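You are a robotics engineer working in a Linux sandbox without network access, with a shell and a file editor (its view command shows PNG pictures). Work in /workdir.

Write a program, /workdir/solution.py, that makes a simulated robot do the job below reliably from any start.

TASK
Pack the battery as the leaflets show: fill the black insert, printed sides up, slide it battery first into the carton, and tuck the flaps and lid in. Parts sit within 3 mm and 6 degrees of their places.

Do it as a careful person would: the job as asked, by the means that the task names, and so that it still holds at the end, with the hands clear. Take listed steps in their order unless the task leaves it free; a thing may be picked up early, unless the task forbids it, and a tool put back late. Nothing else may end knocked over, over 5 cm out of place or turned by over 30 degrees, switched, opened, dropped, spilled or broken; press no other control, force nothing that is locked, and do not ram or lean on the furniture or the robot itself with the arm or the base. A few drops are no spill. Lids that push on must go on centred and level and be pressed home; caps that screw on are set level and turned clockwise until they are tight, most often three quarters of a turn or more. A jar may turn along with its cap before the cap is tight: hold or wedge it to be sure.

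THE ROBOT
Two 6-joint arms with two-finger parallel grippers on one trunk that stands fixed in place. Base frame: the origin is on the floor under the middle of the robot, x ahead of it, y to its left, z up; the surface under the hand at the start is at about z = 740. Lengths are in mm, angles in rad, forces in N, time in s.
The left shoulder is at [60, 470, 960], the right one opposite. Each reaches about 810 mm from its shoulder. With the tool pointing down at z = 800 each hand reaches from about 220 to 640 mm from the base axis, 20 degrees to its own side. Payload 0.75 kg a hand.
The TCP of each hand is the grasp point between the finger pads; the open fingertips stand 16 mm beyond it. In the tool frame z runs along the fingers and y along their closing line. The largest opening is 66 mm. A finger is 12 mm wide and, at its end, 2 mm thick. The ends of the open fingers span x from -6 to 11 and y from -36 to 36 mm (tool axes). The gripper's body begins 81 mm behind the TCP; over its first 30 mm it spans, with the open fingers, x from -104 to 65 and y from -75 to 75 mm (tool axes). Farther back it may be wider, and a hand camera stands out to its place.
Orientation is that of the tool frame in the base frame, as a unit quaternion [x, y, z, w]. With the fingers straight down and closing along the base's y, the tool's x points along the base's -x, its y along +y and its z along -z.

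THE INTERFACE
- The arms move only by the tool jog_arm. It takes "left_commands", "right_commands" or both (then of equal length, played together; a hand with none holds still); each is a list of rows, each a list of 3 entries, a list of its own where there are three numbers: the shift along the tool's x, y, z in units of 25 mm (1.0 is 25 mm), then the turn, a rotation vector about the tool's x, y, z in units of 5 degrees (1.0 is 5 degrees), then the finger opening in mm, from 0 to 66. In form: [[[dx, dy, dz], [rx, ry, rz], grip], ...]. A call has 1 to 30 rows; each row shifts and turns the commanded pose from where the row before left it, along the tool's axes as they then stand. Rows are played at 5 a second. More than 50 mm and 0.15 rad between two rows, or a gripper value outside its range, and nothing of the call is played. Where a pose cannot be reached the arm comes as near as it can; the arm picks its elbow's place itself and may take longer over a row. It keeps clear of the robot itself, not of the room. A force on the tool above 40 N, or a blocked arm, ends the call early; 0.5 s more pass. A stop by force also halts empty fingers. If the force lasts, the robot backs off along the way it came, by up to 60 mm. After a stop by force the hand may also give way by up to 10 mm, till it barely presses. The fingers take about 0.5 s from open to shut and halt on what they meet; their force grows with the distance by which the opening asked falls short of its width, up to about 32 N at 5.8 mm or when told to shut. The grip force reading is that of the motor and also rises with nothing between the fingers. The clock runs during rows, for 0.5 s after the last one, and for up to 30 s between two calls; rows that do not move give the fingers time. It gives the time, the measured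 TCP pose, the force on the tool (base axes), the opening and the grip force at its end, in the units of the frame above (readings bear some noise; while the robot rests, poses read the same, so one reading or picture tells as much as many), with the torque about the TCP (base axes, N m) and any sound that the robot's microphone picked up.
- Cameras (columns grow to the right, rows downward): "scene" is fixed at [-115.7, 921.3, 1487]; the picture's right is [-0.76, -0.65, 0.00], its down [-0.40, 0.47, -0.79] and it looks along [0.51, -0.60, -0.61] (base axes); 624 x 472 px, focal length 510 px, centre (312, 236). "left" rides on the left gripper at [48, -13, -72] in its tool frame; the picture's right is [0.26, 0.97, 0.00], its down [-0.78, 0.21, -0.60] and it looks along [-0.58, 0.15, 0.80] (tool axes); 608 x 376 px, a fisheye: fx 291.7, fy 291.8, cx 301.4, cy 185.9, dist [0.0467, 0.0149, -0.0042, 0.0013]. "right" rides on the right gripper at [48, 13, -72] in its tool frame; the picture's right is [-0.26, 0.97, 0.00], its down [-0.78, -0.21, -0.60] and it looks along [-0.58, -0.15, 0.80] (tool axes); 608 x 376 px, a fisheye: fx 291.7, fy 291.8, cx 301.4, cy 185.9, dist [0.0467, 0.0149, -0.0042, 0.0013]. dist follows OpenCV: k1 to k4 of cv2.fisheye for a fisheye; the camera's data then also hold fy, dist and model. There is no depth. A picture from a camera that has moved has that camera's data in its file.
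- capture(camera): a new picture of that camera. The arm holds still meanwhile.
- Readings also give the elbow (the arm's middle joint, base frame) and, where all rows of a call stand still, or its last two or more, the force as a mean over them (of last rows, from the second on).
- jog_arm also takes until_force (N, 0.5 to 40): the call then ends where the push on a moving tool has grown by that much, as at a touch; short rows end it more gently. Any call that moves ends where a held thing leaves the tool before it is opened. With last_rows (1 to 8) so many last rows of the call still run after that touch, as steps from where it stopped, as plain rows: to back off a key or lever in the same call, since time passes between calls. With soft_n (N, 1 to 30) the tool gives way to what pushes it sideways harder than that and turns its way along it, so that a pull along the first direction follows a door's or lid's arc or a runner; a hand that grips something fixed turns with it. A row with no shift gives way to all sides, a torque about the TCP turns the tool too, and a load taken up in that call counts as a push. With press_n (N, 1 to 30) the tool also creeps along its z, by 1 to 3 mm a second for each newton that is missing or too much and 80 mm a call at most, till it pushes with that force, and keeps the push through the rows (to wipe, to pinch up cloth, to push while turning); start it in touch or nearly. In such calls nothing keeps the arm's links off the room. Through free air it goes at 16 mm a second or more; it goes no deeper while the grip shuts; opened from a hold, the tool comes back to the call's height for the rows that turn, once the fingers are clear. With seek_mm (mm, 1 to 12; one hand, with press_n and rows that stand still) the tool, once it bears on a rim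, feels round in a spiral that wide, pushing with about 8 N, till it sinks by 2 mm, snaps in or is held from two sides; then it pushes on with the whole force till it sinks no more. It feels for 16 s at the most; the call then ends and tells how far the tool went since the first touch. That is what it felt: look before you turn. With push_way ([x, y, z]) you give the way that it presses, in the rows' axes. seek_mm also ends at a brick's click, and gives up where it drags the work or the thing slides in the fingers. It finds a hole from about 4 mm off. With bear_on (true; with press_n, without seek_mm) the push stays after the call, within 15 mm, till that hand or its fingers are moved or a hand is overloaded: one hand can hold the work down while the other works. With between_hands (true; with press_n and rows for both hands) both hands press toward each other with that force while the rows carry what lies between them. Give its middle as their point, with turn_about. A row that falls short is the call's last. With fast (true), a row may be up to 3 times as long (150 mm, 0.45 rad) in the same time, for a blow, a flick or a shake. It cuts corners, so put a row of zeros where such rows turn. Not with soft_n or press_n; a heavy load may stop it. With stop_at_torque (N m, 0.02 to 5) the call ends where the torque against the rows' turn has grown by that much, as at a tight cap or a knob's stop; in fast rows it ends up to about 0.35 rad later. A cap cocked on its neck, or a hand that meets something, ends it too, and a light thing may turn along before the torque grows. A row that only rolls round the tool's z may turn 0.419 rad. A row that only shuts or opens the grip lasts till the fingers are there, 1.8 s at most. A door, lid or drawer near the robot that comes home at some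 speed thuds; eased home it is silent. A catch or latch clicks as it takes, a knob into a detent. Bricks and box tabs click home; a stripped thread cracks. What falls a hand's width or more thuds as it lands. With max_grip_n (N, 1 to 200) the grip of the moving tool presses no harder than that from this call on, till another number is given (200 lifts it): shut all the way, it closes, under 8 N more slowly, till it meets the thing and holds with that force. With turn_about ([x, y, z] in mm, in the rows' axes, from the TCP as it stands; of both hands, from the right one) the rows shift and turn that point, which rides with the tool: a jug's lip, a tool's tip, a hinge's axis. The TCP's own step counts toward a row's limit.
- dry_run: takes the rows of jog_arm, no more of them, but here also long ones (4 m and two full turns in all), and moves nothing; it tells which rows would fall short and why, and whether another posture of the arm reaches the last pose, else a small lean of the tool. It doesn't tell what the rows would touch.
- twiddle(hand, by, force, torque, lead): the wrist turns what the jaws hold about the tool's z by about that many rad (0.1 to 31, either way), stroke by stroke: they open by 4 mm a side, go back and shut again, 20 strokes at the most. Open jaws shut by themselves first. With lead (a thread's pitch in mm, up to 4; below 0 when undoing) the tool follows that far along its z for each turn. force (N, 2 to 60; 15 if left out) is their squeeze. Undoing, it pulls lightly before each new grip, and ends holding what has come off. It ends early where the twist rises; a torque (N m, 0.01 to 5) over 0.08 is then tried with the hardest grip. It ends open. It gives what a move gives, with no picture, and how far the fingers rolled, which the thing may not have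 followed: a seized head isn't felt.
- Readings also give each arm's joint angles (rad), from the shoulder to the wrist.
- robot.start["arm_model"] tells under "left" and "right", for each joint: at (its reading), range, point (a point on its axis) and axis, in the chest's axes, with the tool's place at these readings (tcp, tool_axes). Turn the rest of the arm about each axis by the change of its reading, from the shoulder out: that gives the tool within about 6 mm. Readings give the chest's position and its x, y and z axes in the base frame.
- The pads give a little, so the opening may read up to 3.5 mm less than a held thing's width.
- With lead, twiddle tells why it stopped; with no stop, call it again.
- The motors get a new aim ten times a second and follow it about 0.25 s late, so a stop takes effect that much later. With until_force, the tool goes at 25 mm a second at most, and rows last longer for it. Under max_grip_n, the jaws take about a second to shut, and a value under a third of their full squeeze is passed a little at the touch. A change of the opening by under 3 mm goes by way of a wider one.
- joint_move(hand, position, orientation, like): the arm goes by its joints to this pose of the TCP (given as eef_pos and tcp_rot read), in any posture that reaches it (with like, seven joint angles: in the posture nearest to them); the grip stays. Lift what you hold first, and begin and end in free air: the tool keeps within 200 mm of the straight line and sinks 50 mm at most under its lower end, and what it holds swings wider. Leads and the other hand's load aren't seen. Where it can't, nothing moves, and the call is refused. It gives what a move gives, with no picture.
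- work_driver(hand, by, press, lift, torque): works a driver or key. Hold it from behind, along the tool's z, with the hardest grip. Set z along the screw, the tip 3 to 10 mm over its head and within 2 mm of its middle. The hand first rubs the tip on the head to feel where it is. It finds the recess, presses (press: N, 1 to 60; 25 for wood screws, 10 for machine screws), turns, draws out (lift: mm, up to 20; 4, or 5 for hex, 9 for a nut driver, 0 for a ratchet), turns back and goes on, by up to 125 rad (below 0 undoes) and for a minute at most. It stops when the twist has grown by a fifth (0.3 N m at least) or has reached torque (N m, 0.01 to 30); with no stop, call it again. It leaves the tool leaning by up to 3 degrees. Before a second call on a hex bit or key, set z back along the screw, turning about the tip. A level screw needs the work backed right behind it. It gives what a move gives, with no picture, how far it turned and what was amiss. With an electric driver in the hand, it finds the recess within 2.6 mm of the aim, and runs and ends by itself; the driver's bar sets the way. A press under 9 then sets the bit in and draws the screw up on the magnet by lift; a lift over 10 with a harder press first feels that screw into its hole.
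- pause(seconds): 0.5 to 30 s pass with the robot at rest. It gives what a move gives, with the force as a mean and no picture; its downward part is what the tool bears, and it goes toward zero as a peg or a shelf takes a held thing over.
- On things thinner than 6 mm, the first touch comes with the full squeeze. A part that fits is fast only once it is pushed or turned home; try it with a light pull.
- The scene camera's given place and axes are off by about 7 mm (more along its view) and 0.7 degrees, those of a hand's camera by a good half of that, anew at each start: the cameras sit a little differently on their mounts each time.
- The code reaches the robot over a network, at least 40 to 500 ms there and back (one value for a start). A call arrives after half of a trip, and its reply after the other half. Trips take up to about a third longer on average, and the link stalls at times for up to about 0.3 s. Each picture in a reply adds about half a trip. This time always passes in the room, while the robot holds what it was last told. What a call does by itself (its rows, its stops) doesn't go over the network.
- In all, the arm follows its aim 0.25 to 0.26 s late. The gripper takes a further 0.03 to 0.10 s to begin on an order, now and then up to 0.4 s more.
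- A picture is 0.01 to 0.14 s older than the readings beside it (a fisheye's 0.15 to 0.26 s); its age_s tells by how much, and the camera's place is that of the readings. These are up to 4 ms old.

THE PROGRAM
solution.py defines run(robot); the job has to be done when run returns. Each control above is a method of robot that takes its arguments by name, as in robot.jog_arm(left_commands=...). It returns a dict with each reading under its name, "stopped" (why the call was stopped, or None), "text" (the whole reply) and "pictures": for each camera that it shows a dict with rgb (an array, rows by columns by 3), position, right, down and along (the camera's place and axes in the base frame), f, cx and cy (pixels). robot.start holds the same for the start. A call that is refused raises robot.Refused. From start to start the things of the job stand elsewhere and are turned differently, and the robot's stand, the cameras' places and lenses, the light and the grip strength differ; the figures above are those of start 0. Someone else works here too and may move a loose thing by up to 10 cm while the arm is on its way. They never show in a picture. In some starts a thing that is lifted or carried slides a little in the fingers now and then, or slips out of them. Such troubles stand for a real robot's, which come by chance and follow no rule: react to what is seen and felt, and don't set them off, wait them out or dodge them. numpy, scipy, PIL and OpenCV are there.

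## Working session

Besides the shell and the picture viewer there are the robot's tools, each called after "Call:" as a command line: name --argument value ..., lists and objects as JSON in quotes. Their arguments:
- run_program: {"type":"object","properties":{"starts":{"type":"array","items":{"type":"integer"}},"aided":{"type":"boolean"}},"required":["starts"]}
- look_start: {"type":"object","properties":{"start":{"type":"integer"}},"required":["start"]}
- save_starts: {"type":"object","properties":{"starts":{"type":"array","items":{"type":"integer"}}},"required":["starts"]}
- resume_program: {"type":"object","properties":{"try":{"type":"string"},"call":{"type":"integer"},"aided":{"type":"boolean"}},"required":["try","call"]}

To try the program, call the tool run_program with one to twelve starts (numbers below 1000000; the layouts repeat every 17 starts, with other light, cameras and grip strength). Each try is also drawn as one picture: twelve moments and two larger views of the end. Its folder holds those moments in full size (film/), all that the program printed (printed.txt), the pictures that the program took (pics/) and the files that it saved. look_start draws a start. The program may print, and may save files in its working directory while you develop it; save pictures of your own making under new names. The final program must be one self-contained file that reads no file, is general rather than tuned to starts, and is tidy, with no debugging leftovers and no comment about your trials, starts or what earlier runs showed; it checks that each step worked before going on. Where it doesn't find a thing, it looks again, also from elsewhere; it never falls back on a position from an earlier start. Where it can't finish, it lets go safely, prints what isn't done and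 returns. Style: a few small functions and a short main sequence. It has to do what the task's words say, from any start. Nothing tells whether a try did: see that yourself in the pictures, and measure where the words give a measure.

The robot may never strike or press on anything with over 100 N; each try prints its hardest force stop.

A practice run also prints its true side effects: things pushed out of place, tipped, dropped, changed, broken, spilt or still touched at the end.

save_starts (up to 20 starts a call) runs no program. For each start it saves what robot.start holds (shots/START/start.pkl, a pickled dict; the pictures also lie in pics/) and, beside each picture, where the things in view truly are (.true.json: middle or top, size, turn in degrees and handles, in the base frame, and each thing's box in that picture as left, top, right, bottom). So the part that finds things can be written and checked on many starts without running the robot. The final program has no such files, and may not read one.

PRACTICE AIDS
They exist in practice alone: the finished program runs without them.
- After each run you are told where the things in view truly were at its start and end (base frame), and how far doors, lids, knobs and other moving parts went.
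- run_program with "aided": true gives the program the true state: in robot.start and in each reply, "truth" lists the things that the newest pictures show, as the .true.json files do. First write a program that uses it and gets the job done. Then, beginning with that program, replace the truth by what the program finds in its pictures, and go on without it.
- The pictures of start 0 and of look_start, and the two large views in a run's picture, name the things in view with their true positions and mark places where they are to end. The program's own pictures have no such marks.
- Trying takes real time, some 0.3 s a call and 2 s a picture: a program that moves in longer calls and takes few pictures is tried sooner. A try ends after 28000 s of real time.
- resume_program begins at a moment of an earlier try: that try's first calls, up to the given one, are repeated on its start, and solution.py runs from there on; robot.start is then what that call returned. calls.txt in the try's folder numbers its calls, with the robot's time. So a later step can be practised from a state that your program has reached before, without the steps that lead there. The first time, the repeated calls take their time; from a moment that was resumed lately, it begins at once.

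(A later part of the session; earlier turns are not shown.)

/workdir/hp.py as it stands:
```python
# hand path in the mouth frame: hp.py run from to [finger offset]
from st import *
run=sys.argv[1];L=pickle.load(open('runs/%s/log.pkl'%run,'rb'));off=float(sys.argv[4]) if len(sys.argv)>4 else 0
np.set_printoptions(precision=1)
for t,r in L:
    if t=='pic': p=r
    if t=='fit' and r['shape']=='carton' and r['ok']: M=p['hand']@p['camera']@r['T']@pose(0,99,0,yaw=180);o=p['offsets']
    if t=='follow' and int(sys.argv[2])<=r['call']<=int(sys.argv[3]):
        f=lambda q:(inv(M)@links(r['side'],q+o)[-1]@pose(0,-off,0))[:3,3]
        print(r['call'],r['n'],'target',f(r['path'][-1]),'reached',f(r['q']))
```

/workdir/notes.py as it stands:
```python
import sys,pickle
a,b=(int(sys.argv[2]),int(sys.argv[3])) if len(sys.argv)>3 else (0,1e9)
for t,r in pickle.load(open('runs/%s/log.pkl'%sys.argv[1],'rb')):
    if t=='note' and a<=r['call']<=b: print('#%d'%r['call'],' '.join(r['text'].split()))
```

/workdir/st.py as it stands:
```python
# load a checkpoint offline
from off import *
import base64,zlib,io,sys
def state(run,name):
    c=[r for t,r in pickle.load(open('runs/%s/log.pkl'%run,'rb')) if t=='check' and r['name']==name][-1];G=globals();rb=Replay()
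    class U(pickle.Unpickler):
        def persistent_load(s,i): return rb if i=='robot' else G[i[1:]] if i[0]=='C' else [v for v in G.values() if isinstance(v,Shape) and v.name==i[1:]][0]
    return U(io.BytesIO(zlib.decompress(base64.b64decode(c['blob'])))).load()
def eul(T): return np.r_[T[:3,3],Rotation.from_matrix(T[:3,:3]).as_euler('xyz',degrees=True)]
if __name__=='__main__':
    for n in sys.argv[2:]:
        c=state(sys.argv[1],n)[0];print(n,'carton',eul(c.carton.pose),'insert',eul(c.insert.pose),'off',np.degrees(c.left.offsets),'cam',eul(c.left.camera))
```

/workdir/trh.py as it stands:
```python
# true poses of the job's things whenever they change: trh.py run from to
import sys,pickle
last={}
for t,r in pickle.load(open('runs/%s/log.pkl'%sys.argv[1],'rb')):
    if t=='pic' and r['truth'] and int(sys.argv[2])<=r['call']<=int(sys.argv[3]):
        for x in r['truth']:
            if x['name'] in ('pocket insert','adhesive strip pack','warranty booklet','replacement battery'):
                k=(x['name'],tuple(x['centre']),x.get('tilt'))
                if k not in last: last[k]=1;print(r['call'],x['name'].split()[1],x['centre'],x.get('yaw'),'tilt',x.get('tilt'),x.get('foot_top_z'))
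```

Call:
run_program --starts '[3,4,8,11,13,14]' --aided true

```text
start 3: the program ran to its end; ended at 611 s after 335 calls; force stops 0; side effects: none; picture: runs/036_start3/film.png
truly, at the start (base frame, mm): pocket insert middle [255.0, 60.0, 747.0], turned -95.0 degrees; replacement battery middle [392.0, 47.0, 762.0], turned -79.0 degrees; warranty booklet middle [430.0, -139.0, 761.0], turned -79.0 degrees; adhesive strip pack middle [383.0, -57.0, 761.0], turned -79.0 degrees; adhesive strip pack middle [441.0, -45.0, 761.0], turned -79.0 degrees; open battery carton middle [320.0, 340.0, 780.0], turned 180.0 degrees; dust flap middle [376.0, 232.0, 781.0], turned to 105.0 degrees (shut 0.0, open 150.0); tuck tongue middle [320.0, 216.0, 768.0], turned to 80.0 degrees (shut -20.0, open 90.0); dust flap middle [264.0, 232.0, 781.0], turned to 105.0 degrees (shut 0.0, open 150.0); carton lid middle [320.0, 231.0, 769.0], turned to 100.0 degrees (shut 0.0, open 175.0); parts rest middle [410.0, -41.0, 750.0], turned -79.0 degrees; leaflet middle [672.0, -73.0, 873.0], turned -90.0 degrees; white cell nest middle [475.0, -438.0, 746.0], turned -90.0 degrees; leaflet middle [655.0, 375.0, 873.0], turned -82.0 degrees; slim sample battery middle [625.0, -447.0, 762.0], turned 0.0 degrees; blue cell nest middle [475.0, -523.0, 746.0], turned -90.0 degrees
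truly, at the end (base frame, mm): pocket insert middle [281.0, -16.0, 747.0], turned -79.0 degrees; replacement battery middle [341.0, 39.0, 748.0], turned -78.0 degrees; warranty booklet middle [291.0, -65.0, 749.0], turned -79.0 degrees; open battery carton middle [320.0, 340.0, 780.0], turned 180.0 degrees; parts rest middle [410.0, -41.0, 750.0], turned -79.0 degrees; tuck tongue middle [320.0, 216.0, 768.0], turned to 80.0 degrees (shut -20.0, open 90.0); carton lid middle [320.0, 231.0, 769.0], turned to 100.0 degrees (shut 0.0, open 175.0); dust flap middle [264.0, 232.0, 781.0], turned to 105.0 degrees (shut 0.0, open 150.0); white cell nest middle [475.0, -438.0, 746.0], turned -90.0 degrees; blue cell nest middle [475.0, -523.0, 746.0], turned -90.0 degrees; yellow cell nest middle [475.0, -608.0, 746.0], turned -90.0 degrees; leaflet middle [672.0, -73.0, 873.0], turned -90.0 degrees; slim sample battery middle [625.0, -447.0, 762.0], turned 0.0 degrees; short sample battery middle [625.0, -525.0, 762.0], turned 0.0 degrees; cell rest middle [625.0, -525.0, 750.0], turned -90.0 degrees; long sample battery middle [625.0, -603.0, 762.0], turned 0.0 degrees
truly, parts that move: dust flap turns from 0 (shut) to 150 (open) degrees: 105 at the start, 105 to 105 on the way, 105 at the end; tuck tongue turns from -20 (shut) to 90 (open) degrees: 80 at the start, 80 to 80 on the way, 80 at the end; dust flap turns from 0 (shut) to 150 (open) degrees: 105 at the start, 105 to 105 on the way, 105 at the end; carton lid turns from 0 (shut) to 175 (open) degrees: 100 at the start, 100 to 100 on the way, 100 at the end; dust flap turns from 0 (shut) to 150 (open) degrees: 105 at the start, 105 to 105 on the way, 105 at the end
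#106 Trying again: row 11 (right hand): the held thing left the tool
#134 Trying again: the strip pack is not held
#183 Trying again: row 12 (left hand): the held thing left the tool
#199 Trying again: the battery is not held
#226 Trying again: the battery is not held
#244 Trying again: the battery is not held
#262 Trying again: the battery is not held
#288 Trying again: the battery is not held
#311 Trying again: the battery is not held
#335 Not done: load carton (the battery is not held)

start 4: the program ran to its end; ended at 782 s after 371 calls; force stops 1, the hardest at 40 N; side effects: none; picture: runs/036_start4/film.png
truly, at the start (base frame, mm): pocket insert middle [242.0, 241.0, 747.0], turned -99.0 degrees; replacement battery middle [450.0, 200.0, 762.0], turned -91.0 degrees; warranty booklet middle [447.0, 10.0, 761.0], turned -91.0 degrees; adhesive strip pack middle [419.0, 101.0, 761.0], turned -91.0 degrees; adhesive strip pack middle [479.0, 100.0, 761.0], turned -91.0 degrees; open battery carton middle [320.0, 490.0, 780.0], turned 180.0 degrees; dust flap middle [376.0, 382.0, 781.0], turned to 105.0 degrees (shut 0.0, open 150.0); carton lid middle [320.0, 381.0, 769.0], turned to 100.0 degrees (shut 0.0, open 175.0); dust flap middle [264.0, 382.0, 781.0], turned to 105.0 degrees (shut 0.0, open 150.0); tuck tongue middle [320.0, 366.0, 768.0], turned to 80.0 degrees (shut -20.0, open 90.0); parts rest middle [449.0, 110.0, 750.0], turned -91.0 degrees; leaflet middle [675.0, 69.0, 873.0], turned -90.0 degrees; white cell nest middle [475.0, -288.0, 746.0], turned -90.0 degrees; leaflet middle [673.0, 528.0, 873.0], turned -101.0 degrees; blue cell nest middle [475.0, -373.0, 746.0], turned -90.0 degrees; slim sample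 battery middle [625.0, -297.0, 762.0], turned 0.0 degrees
truly, at the end (base frame, mm): pocket insert middle [339.0, 419.0, 783.0], turned -106.0 degrees; replacement battery middle [348.0, 456.0, 789.0], turned -106.0 degrees; warranty booklet middle [325.0, 371.0, 780.0], turned -106.0 degrees; open battery carton middle [372.0, 532.0, 796.0], turned 164.0 degrees; tuck tongue middle [340.0, 413.0, 775.0], turned to 88.9 degrees (shut -20.0, open 90.0); carton lid middle [344.0, 427.0, 776.0], turned to 90.5 degrees (shut 0.0, open 175.0); dust flap middle [394.0, 413.0, 791.0], turned to 83.1 degrees (shut 0.0, open 150.0); dust flap middle [292.0, 442.0, 782.0], turned to 89.7 degrees (shut 0.0, open 150.0); yellow cell nest middle [475.0, -458.0, 746.0], turned -90.0 degrees; blue cell nest middle [475.0, -373.0, 746.0], turned -90.0 degrees; white cell nest middle [475.0, -288.0, 746.0], turned -90.0 degrees; parts rest middle [449.0, 110.0, 750.0], turned -91.0 degrees; leaflet middle [673.0, 528.0, 873.0], turned -101.0 degrees; long sample battery middle [625.0, -453.0, 762.0], turned 0.0 degrees; short sample battery middle [625.0, -375.0, 762.0], turned 0.0 degrees; cell rest middle [625.0, -375.0, 750.0], turned -90.0 degrees
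truly, parts that move: dust flap turns from 0 (shut) to 150 (open) degrees: 105 at the start, 105 to 105 on the way, 105 at the end; carton lid turns from 0 (shut) to 175 (open) degrees: 100 at the start, 89.6 to 100.2 on the way, 90.5 at the end; dust flap turns from 0 (shut) to 150 (open) degrees: 105 at the start, 105 to 105 on the way, 105 at the end; tuck tongue turns from -20 (shut) to 90 (open) degrees: 80 at the start, 80 to 95 on the way, 88.9 at the end; dust flap turns from 0 (shut) to 150 (open) degrees: 105 at the start, 80.6 to 105 on the way, 83.3 at the end; dust flap turns from 0 (shut) to 150 (open) degrees: 105 at the start, 105 to 105 on the way, 105 at the end; dust flap turns from 0 (shut) to 150 (open) degrees: 105 at the start, 105 to 105 on the way, 105 at the end; dust flap turns from 0 (shut) to 150 (open) degrees: 66 at the start, 66 to 66 on the way, 66 at the end
#134 Trying again: the insert is not where it was
#165 Trying again: the insert is not where it was
#289 Trying again: the carton is not where it was
#318 Trying again: the carton is not where it was
#332 Trying again: the lid is not tucked in
#338 Trying again: the carton is not where it was
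#352 Trying again: the carton is not where it was
#371 Not done: tuck lid (row 10 (left hand): the force on the tool passed its limit at 40 N (the readings are from after the stop))

start 8: the program ran to its end; ended at 515 s after 242 calls; force stops 0; side effects: none; picture: runs/036_start8/film.png
truly, at the start (base frame, mm): pocket insert middle [302.0, 167.0, 747.0], turned -88.0 degrees; replacement battery middle [444.0, 164.0, 762.0], turned -84.0 degrees; warranty booklet middle [463.0, -25.0, 761.0], turned -84.0 degrees; adhesive strip pack middle [424.0, 61.0, 761.0], turned -84.0 degrees; adhesive strip pack middle [484.0, 68.0, 761.0], turned -84.0 degrees; open battery carton middle [370.0, 490.0, 780.0], turned 180.0 degrees; dust flap middle [426.0, 382.0, 781.0], turned to 105.0 degrees (shut 0.0, open 150.0); carton lid middle [370.0, 381.0, 769.0], turned to 100.0 degrees (shut 0.0, open 175.0); tuck tongue middle [370.0, 366.0, 768.0], turned to 80.0 degrees (shut -20.0, open 90.0); dust flap middle [314.0, 382.0, 781.0], turned to 105.0 degrees (shut 0.0, open 150.0); leaflet middle [646.0, 530.0, 873.0], turned -86.0 degrees; parts rest middle [453.0, 75.0, 750.0], turned -84.0 degrees; white cell nest middle [525.0, -288.0, 746.0], turned -90.0 degrees
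truly, at the end (base frame, mm): open battery carton middle [370.0, 490.0, 780.0], turned 180.0 degrees; tuck tongue middle [370.0, 394.0, 788.0], turned to -7.5 degrees (shut -20.0, open 90.0); carton lid middle [370.0, 388.0, 780.0], turned to 11.7 degrees (shut 0.0, open 175.0); yellow cell nest middle [525.0, -458.0, 746.0], turned -90.0 degrees; blue cell nest middle [525.0, -373.0, 746.0], turned -90.0 degrees; white cell nest middle [525.0, -288.0, 746.0], turned -90.0 degrees; leaflet middle [646.0, 530.0, 873.0], turned -86.0 degrees; long sample battery middle [675.0, -453.0, 762.0], turned 0.0 degrees; short sample battery middle [675.0, -375.0, 762.0], turned 0.0 degrees; cell rest middle [675.0, -375.0, 750.0], turned -90.0 degrees; slim sample battery middle [675.0, -297.0, 762.0], turned 0.0 degrees
truly, parts that move: dust flap turns from 0 (shut) to 150 (open) degrees: 105 at the start, -0 to 105 on the way, 5.8 at the end; carton lid turns from 0 (shut) to 175 (open) degrees: 100 at the start, -0 to 100.1 on the way, 11.7 at the end; tuck tongue turns from -20 (shut) to 90 (open) degrees: 80 at the start, -25 to 80 on the way, -7.5 at the end; dust flap turns from 0 (shut) to 150 (open) degrees: 105 at the start, -0 to 105 on the way, 5.8 at the end; dust flap turns from 0 (shut) to 150 (open) degrees: 105 at the start, 105 to 105 on the way, 105 at the end; dust flap turns from 0 (shut) to 150 (open) degrees: 1.7 at the start, 1.7 to 1.7 on the way, 1.7 at the end; dust flap turns from 0 (shut) to 150 (open) degrees: 1.7 at the start, 1.7 to 1.7 on the way, 1.7 at the end
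#242 The battery is packed.

start 11: the program ran to its end; ended at 510 s after 232 calls; force stops 0; side effects: none; picture: runs/036_start11/film.png
truly, at the start (base frame, mm): pocket insert middle [389.0, -64.0, 747.0], turned 91.0 degrees; replacement battery middle [568.0, 184.0, 762.0], turned -96.0 degrees; warranty booklet middle [548.0, -5.0, 761.0], turned -96.0 degrees; adhesive strip pack middle [528.0, 88.0, 761.0], turned -96.0 degrees; adhesive strip pack middle [587.0, 81.0, 761.0], turned -96.0 degrees; open battery carton middle [470.0, 390.0, 780.0], turned 180.0 degrees; dust flap middle [414.0, 282.0, 781.0], turned to 105.0 degrees (shut 0.0, open 150.0); tuck tongue middle [470.0, 266.0, 768.0], turned to 80.0 degrees (shut -20.0, open 90.0); carton lid middle [470.0, 281.0, 769.0], turned to 100.0 degrees (shut 0.0, open 175.0); dust flap middle [526.0, 282.0, 781.0], turned to 105.0 degrees (shut 0.0, open 150.0); parts rest middle [559.0, 94.0, 750.0], turned -96.0 degrees
truly, at the end (base frame, mm): open battery carton middle [470.0, 390.0, 780.0], turned 180.0 degrees; tuck tongue middle [470.0, 293.0, 788.0], turned to -7.5 degrees (shut -20.0, open 90.0); carton lid middle [470.0, 288.0, 780.0], turned to 11.7 degrees (shut 0.0, open 175.0); white cell nest middle [625.0, -388.0, 746.0], turned -90.0 degrees; blue cell nest middle [625.0, -473.0, 746.0], turned -90.0 degrees; yellow cell nest middle [625.0, -558.0, 746.0], turned -90.0 degrees
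truly, parts that move: dust flap turns from 0 (shut) to 150 (open) degrees: 105 at the start, -0 to 105 on the way, 5.8 at the end; tuck tongue turns from -20 (shut) to 90 (open) degrees: 80 at the start, -25 to 80 on the way, -7.5 at the end; carton lid turns from 0 (shut) to 175 (open) degrees: 100 at the start, -0 to 100.1 on the way, 11.7 at the end; dust flap turns from 0 (shut) to 150 (open) degrees: 105 at the start, 105 to 105 on the way, 105 at the end; dust flap turns from 0 (shut) to 150 (open) degrees: 105 at the start, 5.8 to 105 on the way, 5.8 at the end; dust flap turns from 0 (shut) to 150 (open) degrees: 105 at the start, -0 to 105 on the way, 5.8 at the end; dust flap turns from 0 (shut) to 150 (open) degrees: 105 at the start, 1.7 to 105 on the way, 1.7 at the end; dust flap turns from 0 (shut) to 150 (open) degrees: 105 at the start, 105 to 105 on the way, 105 at the end
#232 The battery is packed.

start 13: the program ran to its end; ended at 613 s after 280 calls; force stops 0; side effects: none; picture: runs/036_start13/film.png
truly, at the start (base frame, mm): pocket insert middle [227.0, 86.0, 747.0], turned -74.0 degrees; replacement battery middle [412.0, 129.0, 762.0], turned -99.0 degrees; warranty booklet middle [383.0, -59.0, 761.0], turned -99.0 degrees; adhesive strip pack middle [367.0, 34.0, 761.0], turned -99.0 degrees; adhesive strip pack middle [427.0, 25.0, 761.0], turned -99.0 degrees; open battery carton middle [320.0, 440.0, 780.0], turned 180.0 degrees; dust flap middle [376.0, 332.0, 781.0], turned to 105.0 degrees (shut 0.0, open 150.0); tuck tongue middle [320.0, 316.0, 768.0], turned to 80.0 degrees (shut -20.0, open 90.0); carton lid middle [320.0, 331.0, 769.0], turned to 100.0 degrees (shut 0.0, open 175.0); dust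 flap middle [264.0, 332.0, 781.0], turned to 105.0 degrees (shut 0.0, open 150.0); parts rest middle [399.0, 40.0, 750.0], turned -99.0 degrees; leaflet middle [649.0, 14.0, 873.0], turned -92.0 degrees; white cell nest middle [475.0, -338.0, 746.0], turned -90.0 degrees; leaflet middle [653.0, 476.0, 873.0], turned -88.0 degrees
truly, at the end (base frame, mm): open battery carton middle [320.0, 440.0, 780.0], turned 180.0 degrees; tuck tongue middle [320.0, 344.0, 788.0], turned to -7.5 degrees (shut -20.0, open 90.0); carton lid middle [320.0, 338.0, 780.0], turned to 11.7 degrees (shut 0.0, open 175.0); blue cell nest middle [475.0, -423.0, 746.0], turned -90.0 degrees; yellow cell nest middle [475.0, -508.0, 746.0], turned -90.0 degrees; white cell nest middle [475.0, -338.0, 746.0], turned -90.0 degrees; leaflet middle [653.0, 476.0, 873.0], turned -88.0 degrees; short sample battery middle [625.0, -425.0, 762.0], turned 0.0 degrees; long sample battery middle [625.0, -503.0, 762.0], turned 0.0 degrees; slim sample battery middle [625.0, -347.0, 762.0], turned 0.0 degrees; cell rest middle [625.0, -425.0, 750.0], turned -90.0 degrees
truly, parts that move: dust flap turns from 0 (shut) to 150 (open) degrees: 105 at the start, -0 to 105 on the way, 5.8 at the end; tuck tongue turns from -20 (shut) to 90 (open) degrees: 80 at the start, -25 to 80 on the way, -7.5 at the end; carton lid turns from 0 (shut) to 175 (open) degrees: 100 at the start, -0 to 100.2 on the way, 11.7 at the end; dust flap turns from 0 (shut) to 150 (open) degrees: 105 at the start, -0 to 105 on the way, 5.8 at the end; dust flap turns from 0 (shut) to 150 (open) degrees: 105 at the start, 105 to 105 on the way, 105 at the end; dust flap turns from 0 (shut) to 150 (open) degrees: 25.9 at the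 start, 25.9 to 25.9 on the way, 25.9 at the end
#49 Trying again: the insert has turned in the fingers
#280 The battery is packed.

start 14: the program ran to its end; ended at 611 s after 243 calls; force stops 0; side effects: none; picture: runs/036_start14/film.png
truly, at the start (base frame, mm): pocket insert middle [332.0, 37.0, 747.0], turned 90.0 degrees; replacement battery middle [459.0, 208.0, 762.0], turned -88.0 degrees; warranty booklet middle [467.0, 19.0, 761.0], turned -88.0 degrees; adhesive strip pack middle [433.0, 107.0, 761.0], turned -88.0 degrees; adhesive strip pack middle [493.0, 110.0, 761.0], turned -88.0 degrees; open battery carton middle [320.0, 440.0, 780.0], turned 180.0 degrees; dust flap middle [376.0, 332.0, 781.0], turned to 105.0 degrees (shut 0.0, open 150.0); carton lid middle [320.0, 331.0, 769.0], turned to 100.0 degrees (shut 0.0, open 175.0); tuck tongue middle [320.0, 316.0, 768.0], turned to 80.0 degrees (shut -20.0, open 90.0); white cell nest middle [475.0, -338.0, 746.0], turned -90.0 degrees; parts rest middle [463.0, 118.0, 750.0], turned -88.0 degrees; leaflet middle [666.0, 482.0, 873.0], turned -97.0 degrees; blue cell nest middle [475.0, -423.0, 746.0], turned -90.0 degrees; leaflet middle [676.0, 15.0, 873.0], turned -85.0 degrees; slim sample battery middle [625.0, -347.0, 762.0], turned 0.0 degrees; short sample battery middle [625.0, -425.0, 762.0], turned 0.0 degrees
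truly, at the end (base frame, mm): pocket insert middle [314.0, 316.0, 768.0], turned -93.0 degrees; replacement battery middle [317.0, 353.0, 780.0], turned -93.0 degrees; warranty booklet middle [311.0, 266.0, 759.0], turned -93.0 degrees; open battery carton middle [322.0, 442.0, 794.0], turned 178.0 degrees; dust flap middle [370.0, 334.0, 776.0], turned to 81.4 degrees (shut 0.0, open 150.0); carton lid middle [317.0, 337.0, 764.0], turned to 100.2 degrees (shut 0.0, open 175.0); dust flap middle [261.0, 338.0, 777.0], turned to 105.0 degrees (shut 0.0, open 150.0); parts rest middle [463.0, 118.0, 750.0], turned -88.0 degrees; blue cell nest middle [475.0, -423.0, 746.0], turned -90.0 degrees; yellow cell nest middle [475.0, -508.0, 746.0], turned -90.0 degrees; white cell nest middle [475.0, -338.0, 746.0], turned -90.0 degrees; leaflet middle [666.0, 482.0, 873.0], turned -97.0 degrees; short sample battery middle [625.0, -425.0, 762.0], turned 0.0 degrees; long sample battery middle [625.0, -503.0, 762.0], turned 0.0 degrees; slim sample battery middle [625.0, -347.0, 762.0], turned 0.0 degrees; cell rest middle [625.0, -425.0, 750.0], turned -90.0 degrees
truly, parts that move: dust flap turns from 0 (shut) to 150 (open) degrees: 105 at the start, 105 to 105 on the way, 105 at the end; carton lid turns from 0 (shut) to 175 (open) degrees: 100 at the start, 100 to 100.2 on the way, 100.2 at the end; tuck tongue turns from -20 (shut) to 90 (open) degrees: 80 at the start, 80 to 80.1 on the way, 80.1 at the end; dust flap turns from 0 (shut) to 150 (open) degrees: 105 at the start, 105 to 105 on the way, 105 at the end; dust flap turns from 0 (shut) to 150 (open) degrees: 105 at the start, 105 to 105 on the way, 105 at the end; dust flap turns from 0 (shut) to 150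 (open) degrees: 105 at the start, 105 to 105 on the way, 105 at the end; dust flap turns from 0 (shut) to 150 (open) degrees: 105 at the start, 105 to 105 on the way, 105 at the end; dust flap turns from 0 (shut) to 150 (open) degrees: 105 at the start, 105 to 105 on the way, 105 at the end
#174 Trying again: row 8 (left hand): the held thing left the tool
#213 Trying again: the carton is not where it was
#223 Trying again: the carton is not where it was
#233 Trying again: the carton is not where it was
#243 Not done: fold flaps (the carton is not where it was)
```

```bash
cd /workdir; sed -i "s/'replacement battery')/'replacement battery','open battery carton')/" trh.py; python3 notes.py 036_start14 150 213 | cut -c1-180; python3 trh.py 036_start14 160 215 | grep -v "strip\|book"; python3 hp.py 036_start14 168 212
```

```text
#151 track l insert True 1.00 132/132 [-0.63 0.23 0.06 0.11 -0. 0.23]
#154 settle 2 [ 0.02 0.24 -0.36] [-0.05 -0.06 -0.04]
#156 fingers (10.600000000000001, 200) w 16.2 [ 0.89 -0.18 1.01] F 22.1
#156 GRASP left insert level [354.42 116.68 739.48 0.08 -0.03 -87.45] grip [ 12.3 0. 9.62 0. 5. -90. ] got [12.29 0.48 11.47]
#158 hold insert w 16.2 1.00 73/73 [ 0.05 0.23 0.9 0.26 0.07 -0.1 ] hand [ 12.23 0.32 10.58 0.13 4.83 -89.92]
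#161 hold insert w 16.2 1.00 73/73 [-0.01 -0.32 -0.18 0.33 -0.02 0. ] hand [ 12.24 0.69 10.75 0.1 4.5 -89.92]
#163 hold insert w 16.2 0.83 64/73 [ 0.03 -0.05 0. 0.07 0.02 0.03] hand [ 12.21 0.75 10.75 0.13 4.43 -89.95]
#165 hold insert w 16.2 0.81 63/73 [ 0.04 -0.02 -0.01 0.01 -0. 0.02] hand [ 12.17 0.77 10.76 0.13 4.42 -89.97]
#166 settle 0 [-0.75 0.61 0.31] [-0.02 -0.17 0.02]
#167 slide 9 1 [ 1.38 1.69 -0.15 0.15 -0.06 0.02]
#168 slide 45 1 [-0.12 -0.42 0.21 0.01 -0.02 0.01]
#169 jog_arm stopped in row 8 (left hand): the held thing left the tool; the commanded p []
#171 fingers (15.3,) w 15.2 [ 1.95 -1.41 0.51] F 0.1
#174 fingers (66,) w 66.2 [ 1.42 -0.14 2.12] F 0.1
#174 PRINT Trying again: the arm was stopped: stopped in row 8 (left hand): the held thing left the tool; the commanded pose is now the measured one
#175 track l carton True 0.83 61/67 [-0.27 4.11 0.25 -0. 0.03 0.3 ]
#175 track l parts rest False 0.45 29/29 [-0.01 1.43 0.01 0. -0. -0.23]
#179 track l carton False 0.48 128/266 [-0.15 0.68 1.37 0.07 0.23 -1.04]
#179 track l parts rest True 0.68 44/44 [-1.8 -0.49 -1.59 -0.19 0.06 -0.21]
#179 track l insert True 0.97 176/179 [ 0.07 -0.03 -0.04 -0.06 0.08 0.01]
#179 track l insert True 0.97 176/179 [-0. -0. 0. -0.01 -0. 0. ]
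#179 ADOPT insert True [328.56 309.62 758.82 1.17 11.79 -89.91] -> [328.53 309.57 758.77 1.11 11.87 -89.9 ] astray
#181 track l insert True 0.97 84/86 [-1.67 -0.66 2.65 0.27 1.72 0.57]
#183 track l insert True 0.98 82/83 [ 1.31 1.1 -3. 0.08 -0.04 0.1 ]
#185 track l insert True 0.99 81/82 [-0.59 -1.07 1.71 -1.54 0.37 0.18]
#188 settle 2 [0.09 0.2 0.21] [ 0.07 0. -0.07]
#190 fingers (10.600000000000001, 200) w 16.0 [ 0.61 -0.55 0.55] F 21.6
#190 GRASP left insert astray [329.01 309.4 759.62 1.14 12.51 -89.86] grip [12.3 0. 9.62 0. 5. 90. ] got [12.28 0.79 9.94]
#193 hold insert w 16.0 0.96 36/36 [-0.21 -0.25 0.26 -0.2 0.3 0.25] hand [12.44 0.96 9.75 -0.4 4.74 89.91]
#193 track l carton False 0.46 30/32 [-1.29 -4.34 0.38 -0.02 0.02 -0.45]
#194 slide 88 1 [ 2.12 -0.73 -0.59 -0.09 -0.1 -0.29]
#195 fingers (21.0,) w 21.0 [ 0.23 0.53 -0.03] F 0.0
#197 fingers (66,) w 65.9 [-0.06 -0.67 0.01] F 0.2
#205 track l carton True 0.72 47/56 [-1.33 -6.49 -0.22 -0.02 0. 0.08]
#210 track l carton False 0.55 89/119 [-0.88 0.69 1.44 0.04 0.2 -2.59]
#213 fingers (66,) w 65.5 [ 0.6 -1.16 1.18] F 0.0
#213 PRINT Trying again: the carton is not where it was
161 insert [320.0, 203.0, 785.0] -90.0 tilt 0 [778.0, 792.0]
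161 battery [320.0, 243.0, 787.0] -90.0 tilt 0 [785.0, 790.0]
161 battery [320.0, 440.0, 780.0] 180.0 tilt 0 [770.0, 790.0]
163 insert [320.0, 236.0, 783.0] -90.0 tilt 1 [775.0, 790.0]
163 battery [321.0, 276.0, 785.0] -90.0 tilt 1 [782.0, 788.0]
165 insert [319.0, 244.0, 782.0] -90.0 tilt 1 [774.0, 789.0]
165 battery [320.0, 283.0, 784.0] -90.0 tilt 1 [781.0, 787.0]
175 insert [320.0, 302.0, 766.0] -90.0 tilt 12 [740.0, 791.0]
175 battery [321.0, 340.0, 776.0] -90.0 tilt 12 [765.0, 787.0]
175 battery [320.0, 436.0, 795.0] 180.0 tilt 12 [765.0, 825.0]
193 insert [321.0, 301.0, 780.0] -90.0 tilt 1 [772.0, 789.0]
193 battery [322.0, 340.0, 782.0] -90.0 tilt 1 [779.0, 785.0]
205 insert [323.0, 320.0, 769.0] -88.0 tilt 14 [740.0, 797.0]
205 battery [322.0, 357.0, 780.0] -88.0 tilt 14 [768.0, 793.0]
205 battery [320.0, 445.0, 795.0] -180.0 tilt 11 [767.0, 824.0]
210 insert [314.0, 316.0, 768.0] -93.0 tilt 13 [740.0, 797.0]
210 battery [317.0, 353.0, 780.0] -93.0 tilt 13 [767.0, 792.0]
210 battery [322.0, 442.0, 794.0] 178.0 tilt 10 [766.0, 822.0]
168 14 target [  0.5 -60.5  13. ] reached [  0.  -60.4  13.2]
169 16 target [  0.6 -17.6  12.8] reached [  0.3 -42.6  13.5]
172 2 target [  0.6 -44.   33.9] reached [  2.2 -47.1  33.1]
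178 53 target [ 11.2 -23.3 170. ] reached [ 10.9 -23.4 172.4]
180 15 target [ -1.5 -47.8  63.9] reached [ -2.1 -47.5  63.3]
182 4 target [ -1.7 -46.6  55.4] reached [ -1.1 -47.2  54.3]
184 5 target [ -1.3 -46.7  19.3] reached [ -1.4 -47.2  18.5]
186 5 target [ -1.8 -47.5  -0.9] reached [ -2.  -47.5  -0.3]
187 1 target [ -1.8 -47.5  -0.9] reached [ -2.6 -46.9  -0.8]
189 3 target [ -2.  -46.6  -4.8] reached [ -1.8 -47.1  -5.3]
192 32 target [ -0.2 -46.9  13. ] reached [  0.4 -47.9  12.7]
194 12 target [  0.2 -15.7  12.4] reached [ -0.5 -17.9  11.8]
196 5 target [ -0.4 -17.4  36.8] reached [  0.7 -17.6  37.1]
198 20 target [  -2.  -118.5   -1.9] reached [  -2.9 -117.8   -1.6]
199 14 target [ -1.8 -79.6   5.3] reached [ -0.3 -79.1   5.1]
200 14 target [ -1.5 -40.7   7.7] reached [ -3.1 -39.3   8. ]
201 14 target [-1.3 -1.   7.3] reached [-1.1 -2.1  8.5]
202 7 target [-1.2  8.4  7.3] reached [-1.1  5.8  8.1]
203 4 target [ -1.5 -26.7  38.5] reached [ -2.1 -26.4  38.9]
204 8 target [70.9 -2.7 44.4] reached [71.7 -3.  44.5]
206 10 target [ 71.7 -13.    5.5] reached [ 71.4 -13.9   5. ]
207 12 target [42.6 -2.4  5.6] reached [45.5 -8.1  8.4]
208 9 target [ 30.1 -25.5  32.6] reached [ 30.8 -25.3  32.4]
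209 9 target [-71.8  -6.6  43.8] reached [-71.3  -6.7  43.6]
211 2 target [-71.2 -14.1  62.2] reached [-71.1 -13.8  62.2]
```

```bash
cd /workdir; python3 notes.py 036_start4 235 290 | cut -c1-180; python3 trh.py 036_start4 235 290 | grep -v "strip\|book"; python3 hp.py 036_start4 255 285
```

```text
#236 settle 13 [1.47 0.46 0.85] [ 0.39 0.11 -0.32]
#237 fingers (41.0,) w 41.4 [ 0.09 -1.27 0.3 ] F 0.0
#239 fingers (66,) w 66.1 [-0.67 0.29 0.05] F 0.1
#240 track l insert True 0.97 207/225 [ 0.62 0.41 -0.18 0.09 0.07 -0.24]
#240 misfit battery True [ 0.08 0.97 0. -1.35 -1.95 -0.41] 0.84 75/93
#242 track l carton True 0.94 164/169 [ 2.59 -1.62 -2.4 0.07 -0.17 0.4 ]
#244 track l carton True 0.95 129/132 [ 0.04 -0.9 -0.47 -0.05 0.09 0.11]
#246 track l insert True 1.00 148/148 [ 2.56 0.54 1.62 0.21 -0.27 -0.38]
#248 track l insert True 1.00 129/129 [-0.47 0.7 0.85 0.15 -0.08 0. ]
#255 settle 6 [ 0.13 -0.35 0.18] [ 0.06 -0.05 0.24]
#257 fingers (10.600000000000001, 200) w 16.1 [0. 0. 0.] F 23.2
#257 GRASP left insert level [337.18 210.4 739.54 0.12 0.14 -90.37] grip [ 12.3 0. 9.62 0. 5. -90. ] got [12.28 0.37 11.19]
#259 hold insert w 16.1 1.00 69/69 [ 0.02 -0.14 0.28 0.01 -0.02 -0.07] hand [ 12.26 0.53 10.91 0.07 5. -89.81]
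#261 hold insert w 16.1 1.00 70/70 [ 0.08 -0.3 -0.11 0.14 0.06 -0.13] hand [ 12.17 0.89 11.03 0.13 4.87 -89.67]
#263 hold insert w 16.1 0.84 62/70 [ 0.08 -0.02 -0. 0.18 0.07 0.07] hand [ 12.07 0.93 11.05 0.2 4.69 -89.73]
#265 hold insert w 16.1 0.84 62/70 [ 0.11 0.03 0.03 -0.09 0.06 -0.01] hand [ 11.95 0.89 11.03 0.27 4.77 -89.72]
#266 settle 0 [-0.32 0.41 -0.39] [ 0.02 -0.12 -0.15]
#267 slide 9 1 [ 0.02 -0.88 0.05 -0.06 -0.01 -0.19]
#268 slide 45 1 [-0.22 0.07 -0.23 -0.04 0.05 0.02]
#269 slide 88 1 [ 0.92 -0.39 0.06 -0.07 -0.07 0.12]
#270 fingers (21.1,) w 21.0 [ 0.39 -0.17 0.04] F 0.0
#272 fingers (66,) w 65.6 [0.25 0.03 0.02] F 0.0
#281 track l carton True 0.75 49/52 [ 1.08 -6.94 -1.21 0.01 0.07 0.18]
#286 track l carton False 0.65 92/114 [ 0.61 -7.21 1.47 0.02 0.2 -1.21]
#289 fingers (66,) w 66.2 [-0.68 0.84 1.31] F 0.0
#289 PRINT Trying again: the carton is not where it was
#290 track l insert True 0.60 58/89 [-17.56 -6.52 0.09 -0. 0.03 -4.75]
240 insert [330.0, 210.0, 747.0] -90.0 tilt 0 [740.0, 754.0]
240 battery [332.0, 250.0, 749.0] -90.0 tilt 0 [747.0, 752.0]
240 battery [320.0, 490.0, 780.0] 180.0 tilt 0 [770.0, 790.0]
259 insert [332.0, 209.0, 761.0] -90.0 tilt 0 [753.0, 768.0]
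259 battery [332.0, 248.0, 763.0] -90.0 tilt 0 [760.0, 765.0]
261 insert [322.0, 250.0, 785.0] -91.0 tilt 0 [779.0, 792.0]
261 battery [323.0, 289.0, 788.0] -91.0 tilt 0 [786.0, 790.0]
263 insert [319.0, 286.0, 783.0] -90.0 tilt 1 [775.0, 791.0]
263 battery [320.0, 325.0, 785.0] -90.0 tilt 1 [783.0, 788.0]
265 insert [323.0, 293.0, 782.0] -90.0 tilt 1 [774.0, 790.0]
265 battery [324.0, 332.0, 785.0] -90.0 tilt 1 [782.0, 787.0]
281 insert [322.0, 399.0, 777.0] -90.0 tilt 5 [762.0, 792.0]
281 battery [322.0, 438.0, 783.0] -90.0 tilt 5 [777.0, 789.0]
281 battery [321.0, 497.0, 788.0] 180.0 tilt 5 [769.0, 807.0]
286 insert [316.0, 405.0, 778.0] -95.0 tilt 5 [762.0, 793.0]
286 battery [319.0, 443.0, 784.0] -95.0 tilt 5 [777.0, 790.0]
286 battery [321.0, 503.0, 788.0] 179.0 tilt 5 [769.0, 808.0]
256 3 target [  11.2 -193.3  -20.8] reached [  11.6 -194.1  -19.2]
258 3 target [  11.5 -194.    -5.2] reached [  12.6 -195.5   -5.9]
260 26 target [   1.7 -152.4   19. ] reached [   2.7 -153.1   18.9]
262 12 target [   2.2 -119.2   17. ] reached [  -0.3 -118.    15.8]
264 3 target [   2.3 -110.    15.6] reached [   3.9 -110.9   15.9]
266 1 target [   2.2 -109.9   15.6] reached [   1.9 -109.5   15.2]
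267 5 target [  2.3 -97.9  15.5] reached [  1.4 -97.9  15.6]
268 13 target [  2.4 -61.7  15.3] reached [  2.4 -61.5  15. ]
269 15 target [  2.5 -18.5  15. ] reached [  2.1 -19.4  15.1]
271 5 target [  2.3 -19.5  40.1] reached [  4.1 -19.3  40.8]
274 33 target [   1.2 -122.3   -0.5] reached [  -0.5 -120.3   -1.3]
275 14 target [  1.1 -82.1   6.7] reached [  0.7 -82.3   7.5]
276 14 target [  1.1 -43.9   8.9] reached [ -0.  -42.9   7.9]
277 14 target [ 1.1 -4.7  8.4] reached [ 1.9 -5.5  9.5]
278 7 target [1.1 4.6 8.4] reached [2.3 0.4 9.3]
279 4 target [  1.  -30.5  39.7] reached [  2.7 -29.7  39.6]
280 8 target [73.3 -5.5 45.8] reached [74.4 -4.5 43.7]
282 9 target [ 71.9 -12.9   5.5] reached [ 71.9 -12.9   5.7]
283 12 target [42.7 -2.2  5.7] reached [50.1 -6.4  8.8]
284 10 target [ 30.4 -25.1  32.7] reached [ 29.5 -25.3  33.2]
285 9 target [-71.4  -5.8  44.2] reached [-70.3  -6.   44.3]
```

```bash
cd /workdir; python3 trh.py 036_start14 160 195 | grep "strip\|book\|insert"; python3 notes.py 036_start3 100 245 | grep -v "track\|misfit" | cut -c1-200; python3 trh.py 036_start3 100 245 | grep -v " 340.0, 780"
```

```text
161 insert [320.0, 203.0, 785.0] -90.0 tilt 0 [778.0, 792.0]
161 booklet [320.0, 153.0, 787.0] -90.0 tilt 0 [785.0, 789.0]
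161 strip [302.0, 152.0, 783.0] -90.0 tilt 0 [782.0, 784.0]
161 strip [338.0, 153.0, 783.0] -90.0 tilt 0 [782.0, 784.0]
163 insert [320.0, 236.0, 783.0] -90.0 tilt 1 [775.0, 790.0]
163 booklet [321.0, 186.0, 785.0] -90.0 tilt 1 [783.0, 787.0]
163 strip [303.0, 185.0, 781.0] -90.0 tilt 1 [780.0, 782.0]
163 strip [338.0, 186.0, 781.0] -90.0 tilt 1 [780.0, 782.0]
165 insert [319.0, 244.0, 782.0] -90.0 tilt 1 [774.0, 789.0]
165 booklet [319.0, 193.0, 784.0] -90.0 tilt 1 [782.0, 786.0]
165 strip [301.0, 193.0, 780.0] -91.0 tilt 1 [779.0, 781.0]
165 strip [337.0, 193.0, 780.0] -91.0 tilt 1 [779.0, 781.0]
175 insert [320.0, 302.0, 766.0] -90.0 tilt 12 [740.0, 791.0]
175 booklet [320.0, 253.0, 757.0] -90.0 tilt 12 [750.0, 765.0]
175 strip [303.0, 253.0, 754.0] -90.0 tilt 12 [748.0, 759.0]
175 strip [338.0, 253.0, 754.0] -90.0 tilt 12 [748.0, 759.0]
193 insert [321.0, 301.0, 780.0] -90.0 tilt 1 [772.0, 789.0]
193 booklet [322.0, 252.0, 783.0] -90.0 tilt 1 [781.0, 785.0]
193 strip [303.0, 250.0, 780.0] -90.0 tilt 1 [778.0, 781.0]
193 strip [338.0, 250.0, 779.0] -90.0 tilt 1 [778.0, 781.0]
#100 hold strip pack w 25.5 1.00 122/122 [ 0.19 -0.02 0.5 -0.21 -1.22 -0.16] hand [-0.61 0.02 -0.21 0.18 11.37 0.09]
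#101 jog_arm stopped in row 11 (right hand): the held thing left the tool; the commanded []
#103 fingers (25.4,) w 25.4 [ 0. 0. -0.] F 0.0
#106 fingers (66,) w 65.4 [ 0.23 -1.1 0.79] F 0.2
#106 PRINT Trying again: the arm was stopped: stopped in row 11 (right hand): the held thing left the tool; the commanded pose is now the measured one
#112 ADOPT strip pack True [276.58 -68.08 743.75 -1.74 1.05 -78.95] -> [276.57 -68.11 743.25 -0.92 0.85 -78.96] astray
#125 settle 6 [ 0.45 -0.11 1.11] [-0.37 0.36 -0.31]
#127 fingers (20, 10) w 20.7 [-0.33 -0.11 -0.03] F 0.1
#127 GRASP left strip pack astray [277.25 -67.82 744.98 5.67 0.57 -78.92] grip [ 0. 0. 2.79 0. 10. 180. ] got [-1.41 0.01 3.31]
#129 hold strip pack w 20.7 0.92 134/146 [-0.09 0.27 1.01 2.6 -0.73 -0. ] hand [ -1.41 0.01 3.31 0.09 9.89 179.99]
#131 fingers (25.7,) w 25.6 [-0.13 0.4 -0.08] F 0.1
#134 fingers (66,) w 65.6 [ 0.05 -0.14 0.58] F 0.1
#134 PRINT Trying again: the strip pack is not held
#135 ADOPT strip pack True [273.88 -68.46 743.97 -2.01 0.48 -78.06] -> [273.93 -68.42 743.63 -0. 0. -78.08] level
#148 settle 5 [-0.51 0.36 -0.05] [-0.21 -0.06 -0.28]
#150 fingers (50, 10) w 55.5 [1.44 0.34 0.02] F 8.9
#150 GRASP right booklet level [ 431.86 -136.13 760.86 -0.02 -0.03 -77.93] grip [ 0. 0. -1. 0. 0. -90.] got [ 0. 0.83 -1.51]
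#152 hold booklet w 55.5 0.83 117/142 [-0.13 0.46 0.78 -0.09 -0.23 -0.01] hand [ 0.13 0.38 -2.28 -0.18 0.25 -89.94]
#154 hold booklet w 55.5 0.74 116/142 [ 0.09 -0. -0.01 -0.03 0.05 -0.1 ] hand [ 0.04 0.38 -2.27 -0.12 0.28 -89.84]
#156 hold booklet w 55.5 0.78 113/142 [-0.01 0.06 0.15 0.16 0. 0.03] hand [ 0.05 0.32 -2.42 -0.12 0.12 -89.87]
#160 settle 3 [-0.2 0.17 -0.61] [-0.06 -0.08 0.08]
#161 fingers (60.5,) w 60.4 [-0.66 -1.85 -0.01] F 0.0
#163 fingers (66,) w 66.0 [0.18 0.32 0.93] F 0.0
#173 settle 2 [ 0.06 -0.03 -0.43] [-0.05 0.02 -0.05]
#175 fingers (31, 15) w 36.3 [ 0.48 -0.64 1.06] F 13.1
#175 GRASP left battery level [392.92 50.48 761. -0.01 0.01 -77.92] grip [ 0. 0. 0.33 0. 10. 0. ] got [-1.14 0. -0.02]
#177 hold battery w 36.3 0.84 77/95 [ 0.08 -0.03 -0.01 0.16 -0.28 -0.08] hand [-1.22 0.03 -0.01 -0.08 10.5 -0.09]
#178 jog_arm stopped in row 12 (left hand): the held thing left the tool; the commanded []
#180 fingers (36.4,) w 36.4 [ 0.29 -0.62 0.46] F 0.1
#183 fingers (66,) w 66.0 [-0.01 0.01 2.05] F 0.1
#183 PRINT Trying again: the arm was stopped: stopped in row 12 (left hand): the held thing left the tool; the commanded pose is now the measured one
#184 ADOPT battery True [340.26 41.37 747.37 -1.83 0.38 -77.19] -> [341.2 41.18 745.28 0. -0. -77.23] level
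#190 settle 0 [0.07 0.33 0.03] [-0.09 -0.23 -0.08]
#192 fingers (31, 15) w 31.0 [0.76 0.13 0.42] F 0.1
#192 GRASP left battery level [341.38 41.29 745.64 0. 0.04 -77.19] grip [ 0. 0. 6.93 0. 10. 180. ] got [ 0.6 -0.03 8.68]
#194 hold battery w 31.0 0.71 143/208 [ 0.33 0.47 1.24 0.08 -0.06 -0.1 ] hand [ 0.6 -0.03 8.68 -0.18 10. 179.73]
#196 fingers (36.0,) w 35.7 [-0.78 1. -0.23] F 0.0
#199 fingers (66,) w 66.2 [ 1.13 -0.77 3. ] F 0.0
#199 PRINT Trying again: the battery is not held
#204 ADOPT battery True [340.55 41.77 748.49 1.42 1.04 -77.17] -> [340.5 41.19 744.94 0. -0.01 -77.11] level
#217 settle 7 [0.07 0.77 0.34] [-0.05 0.14 0.05]
#219 fingers (31, 15) w 31.2 [ 0.76 -1.28 -0.27] F 0.1
#219 GRASP left battery level [340.47 41. 745.87 0.01 -0.03 -77.46] grip [ 0. 0. 7.33 0. 10. 0. ] got [1.04 0. 7.99]
#221 hold battery w 31.2 0.80 157/208 [ 0.28 -0.24 1.17 0.07 0.04 -0.15] hand [ 1.04 0. 7.99 -0.01 9.67 0.05]
#223 fingers (36.2,) w 36.4 [ 0.19 -1.1 1.48] F 0.1
#226 fingers (66,) w 65.6 [0.85 0.27 3.69] F 0.0
#226 PRINT Trying again: the battery is not held
#227 ADOPT battery True [340.43 41.53 748. 0.94 1.13 -77.2 ] -> [340.7 41.15 745.31 0. -0.01 -77.17] level
#235 settle 3 [ 0.28 0.26 -0.19] [ 0.39 -0.01 -0.12]
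#237 fingers (31, 15) w 31.1 [-0.08 -0.27 0.55] F 0.1
#237 GRASP left battery level [340.32 40.82 745.6 0. -0.04 -77.22] grip [20. 0. 6.69 0. 10. 0. ] got [20.91 0.07 9.09]
#239 hold battery w 31.1 0.77 116/162 [ 0.28 -0.73 0.43 0.02 0.01 -0.05] hand [20.91 0.07 9.09 0. 9.69 0.18]
#241 fingers (36.1,) w 36.1 [-0.37 -0.21 -0.02] F 0.0
#244 fingers (66,) w 66.4 [ 0.75 -0.43 1.68] F 0.0
#244 PRINT Trying again: the battery is not held
#245 ADOPT battery True [340.61 41.01 746.98 2.06 0.32 -77.15] -> [340.66 40.95 745.26 0. -0. -77.09] level
100 insert [281.0, -16.0, 747.0] -79.0 tilt 0 [740.0, 754.0]
100 battery [392.0, 47.0, 762.0] -79.0 tilt 0 [760.0, 765.0]
100 booklet [430.0, -139.0, 761.0] -79.0 tilt 0 [760.0, 763.0]
100 strip [385.0, -55.0, 777.0] -79.0 tilt 1 [776.0, 778.0]
100 strip [308.0, -61.0, 745.0] -77.0 tilt 0 [744.0, 746.0]
107 strip [277.0, -68.0, 747.0] -80.0 tilt 8 [744.0, 749.0]
129 strip [274.0, -69.0, 745.0] -79.0 tilt 0 [744.0, 746.0]
152 booklet [430.0, -139.0, 775.0] -79.0 tilt 0 [774.0, 777.0]
154 booklet [288.0, -64.0, 784.0] -79.0 tilt 1 [782.0, 786.0]
156 booklet [289.0, -67.0, 766.0] -79.0 tilt 0 [764.0, 767.0]
164 booklet [291.0, -65.0, 749.0] -79.0 tilt 0 [747.0, 750.0]
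177 battery [392.0, 48.0, 775.0] -79.0 tilt 0 [773.0, 778.0]
184 insert [280.0, -16.0, 747.0] -79.0 tilt 0 [740.0, 754.0]
184 battery [340.0, 39.0, 748.0] -78.0 tilt 0 [746.0, 751.0]
```

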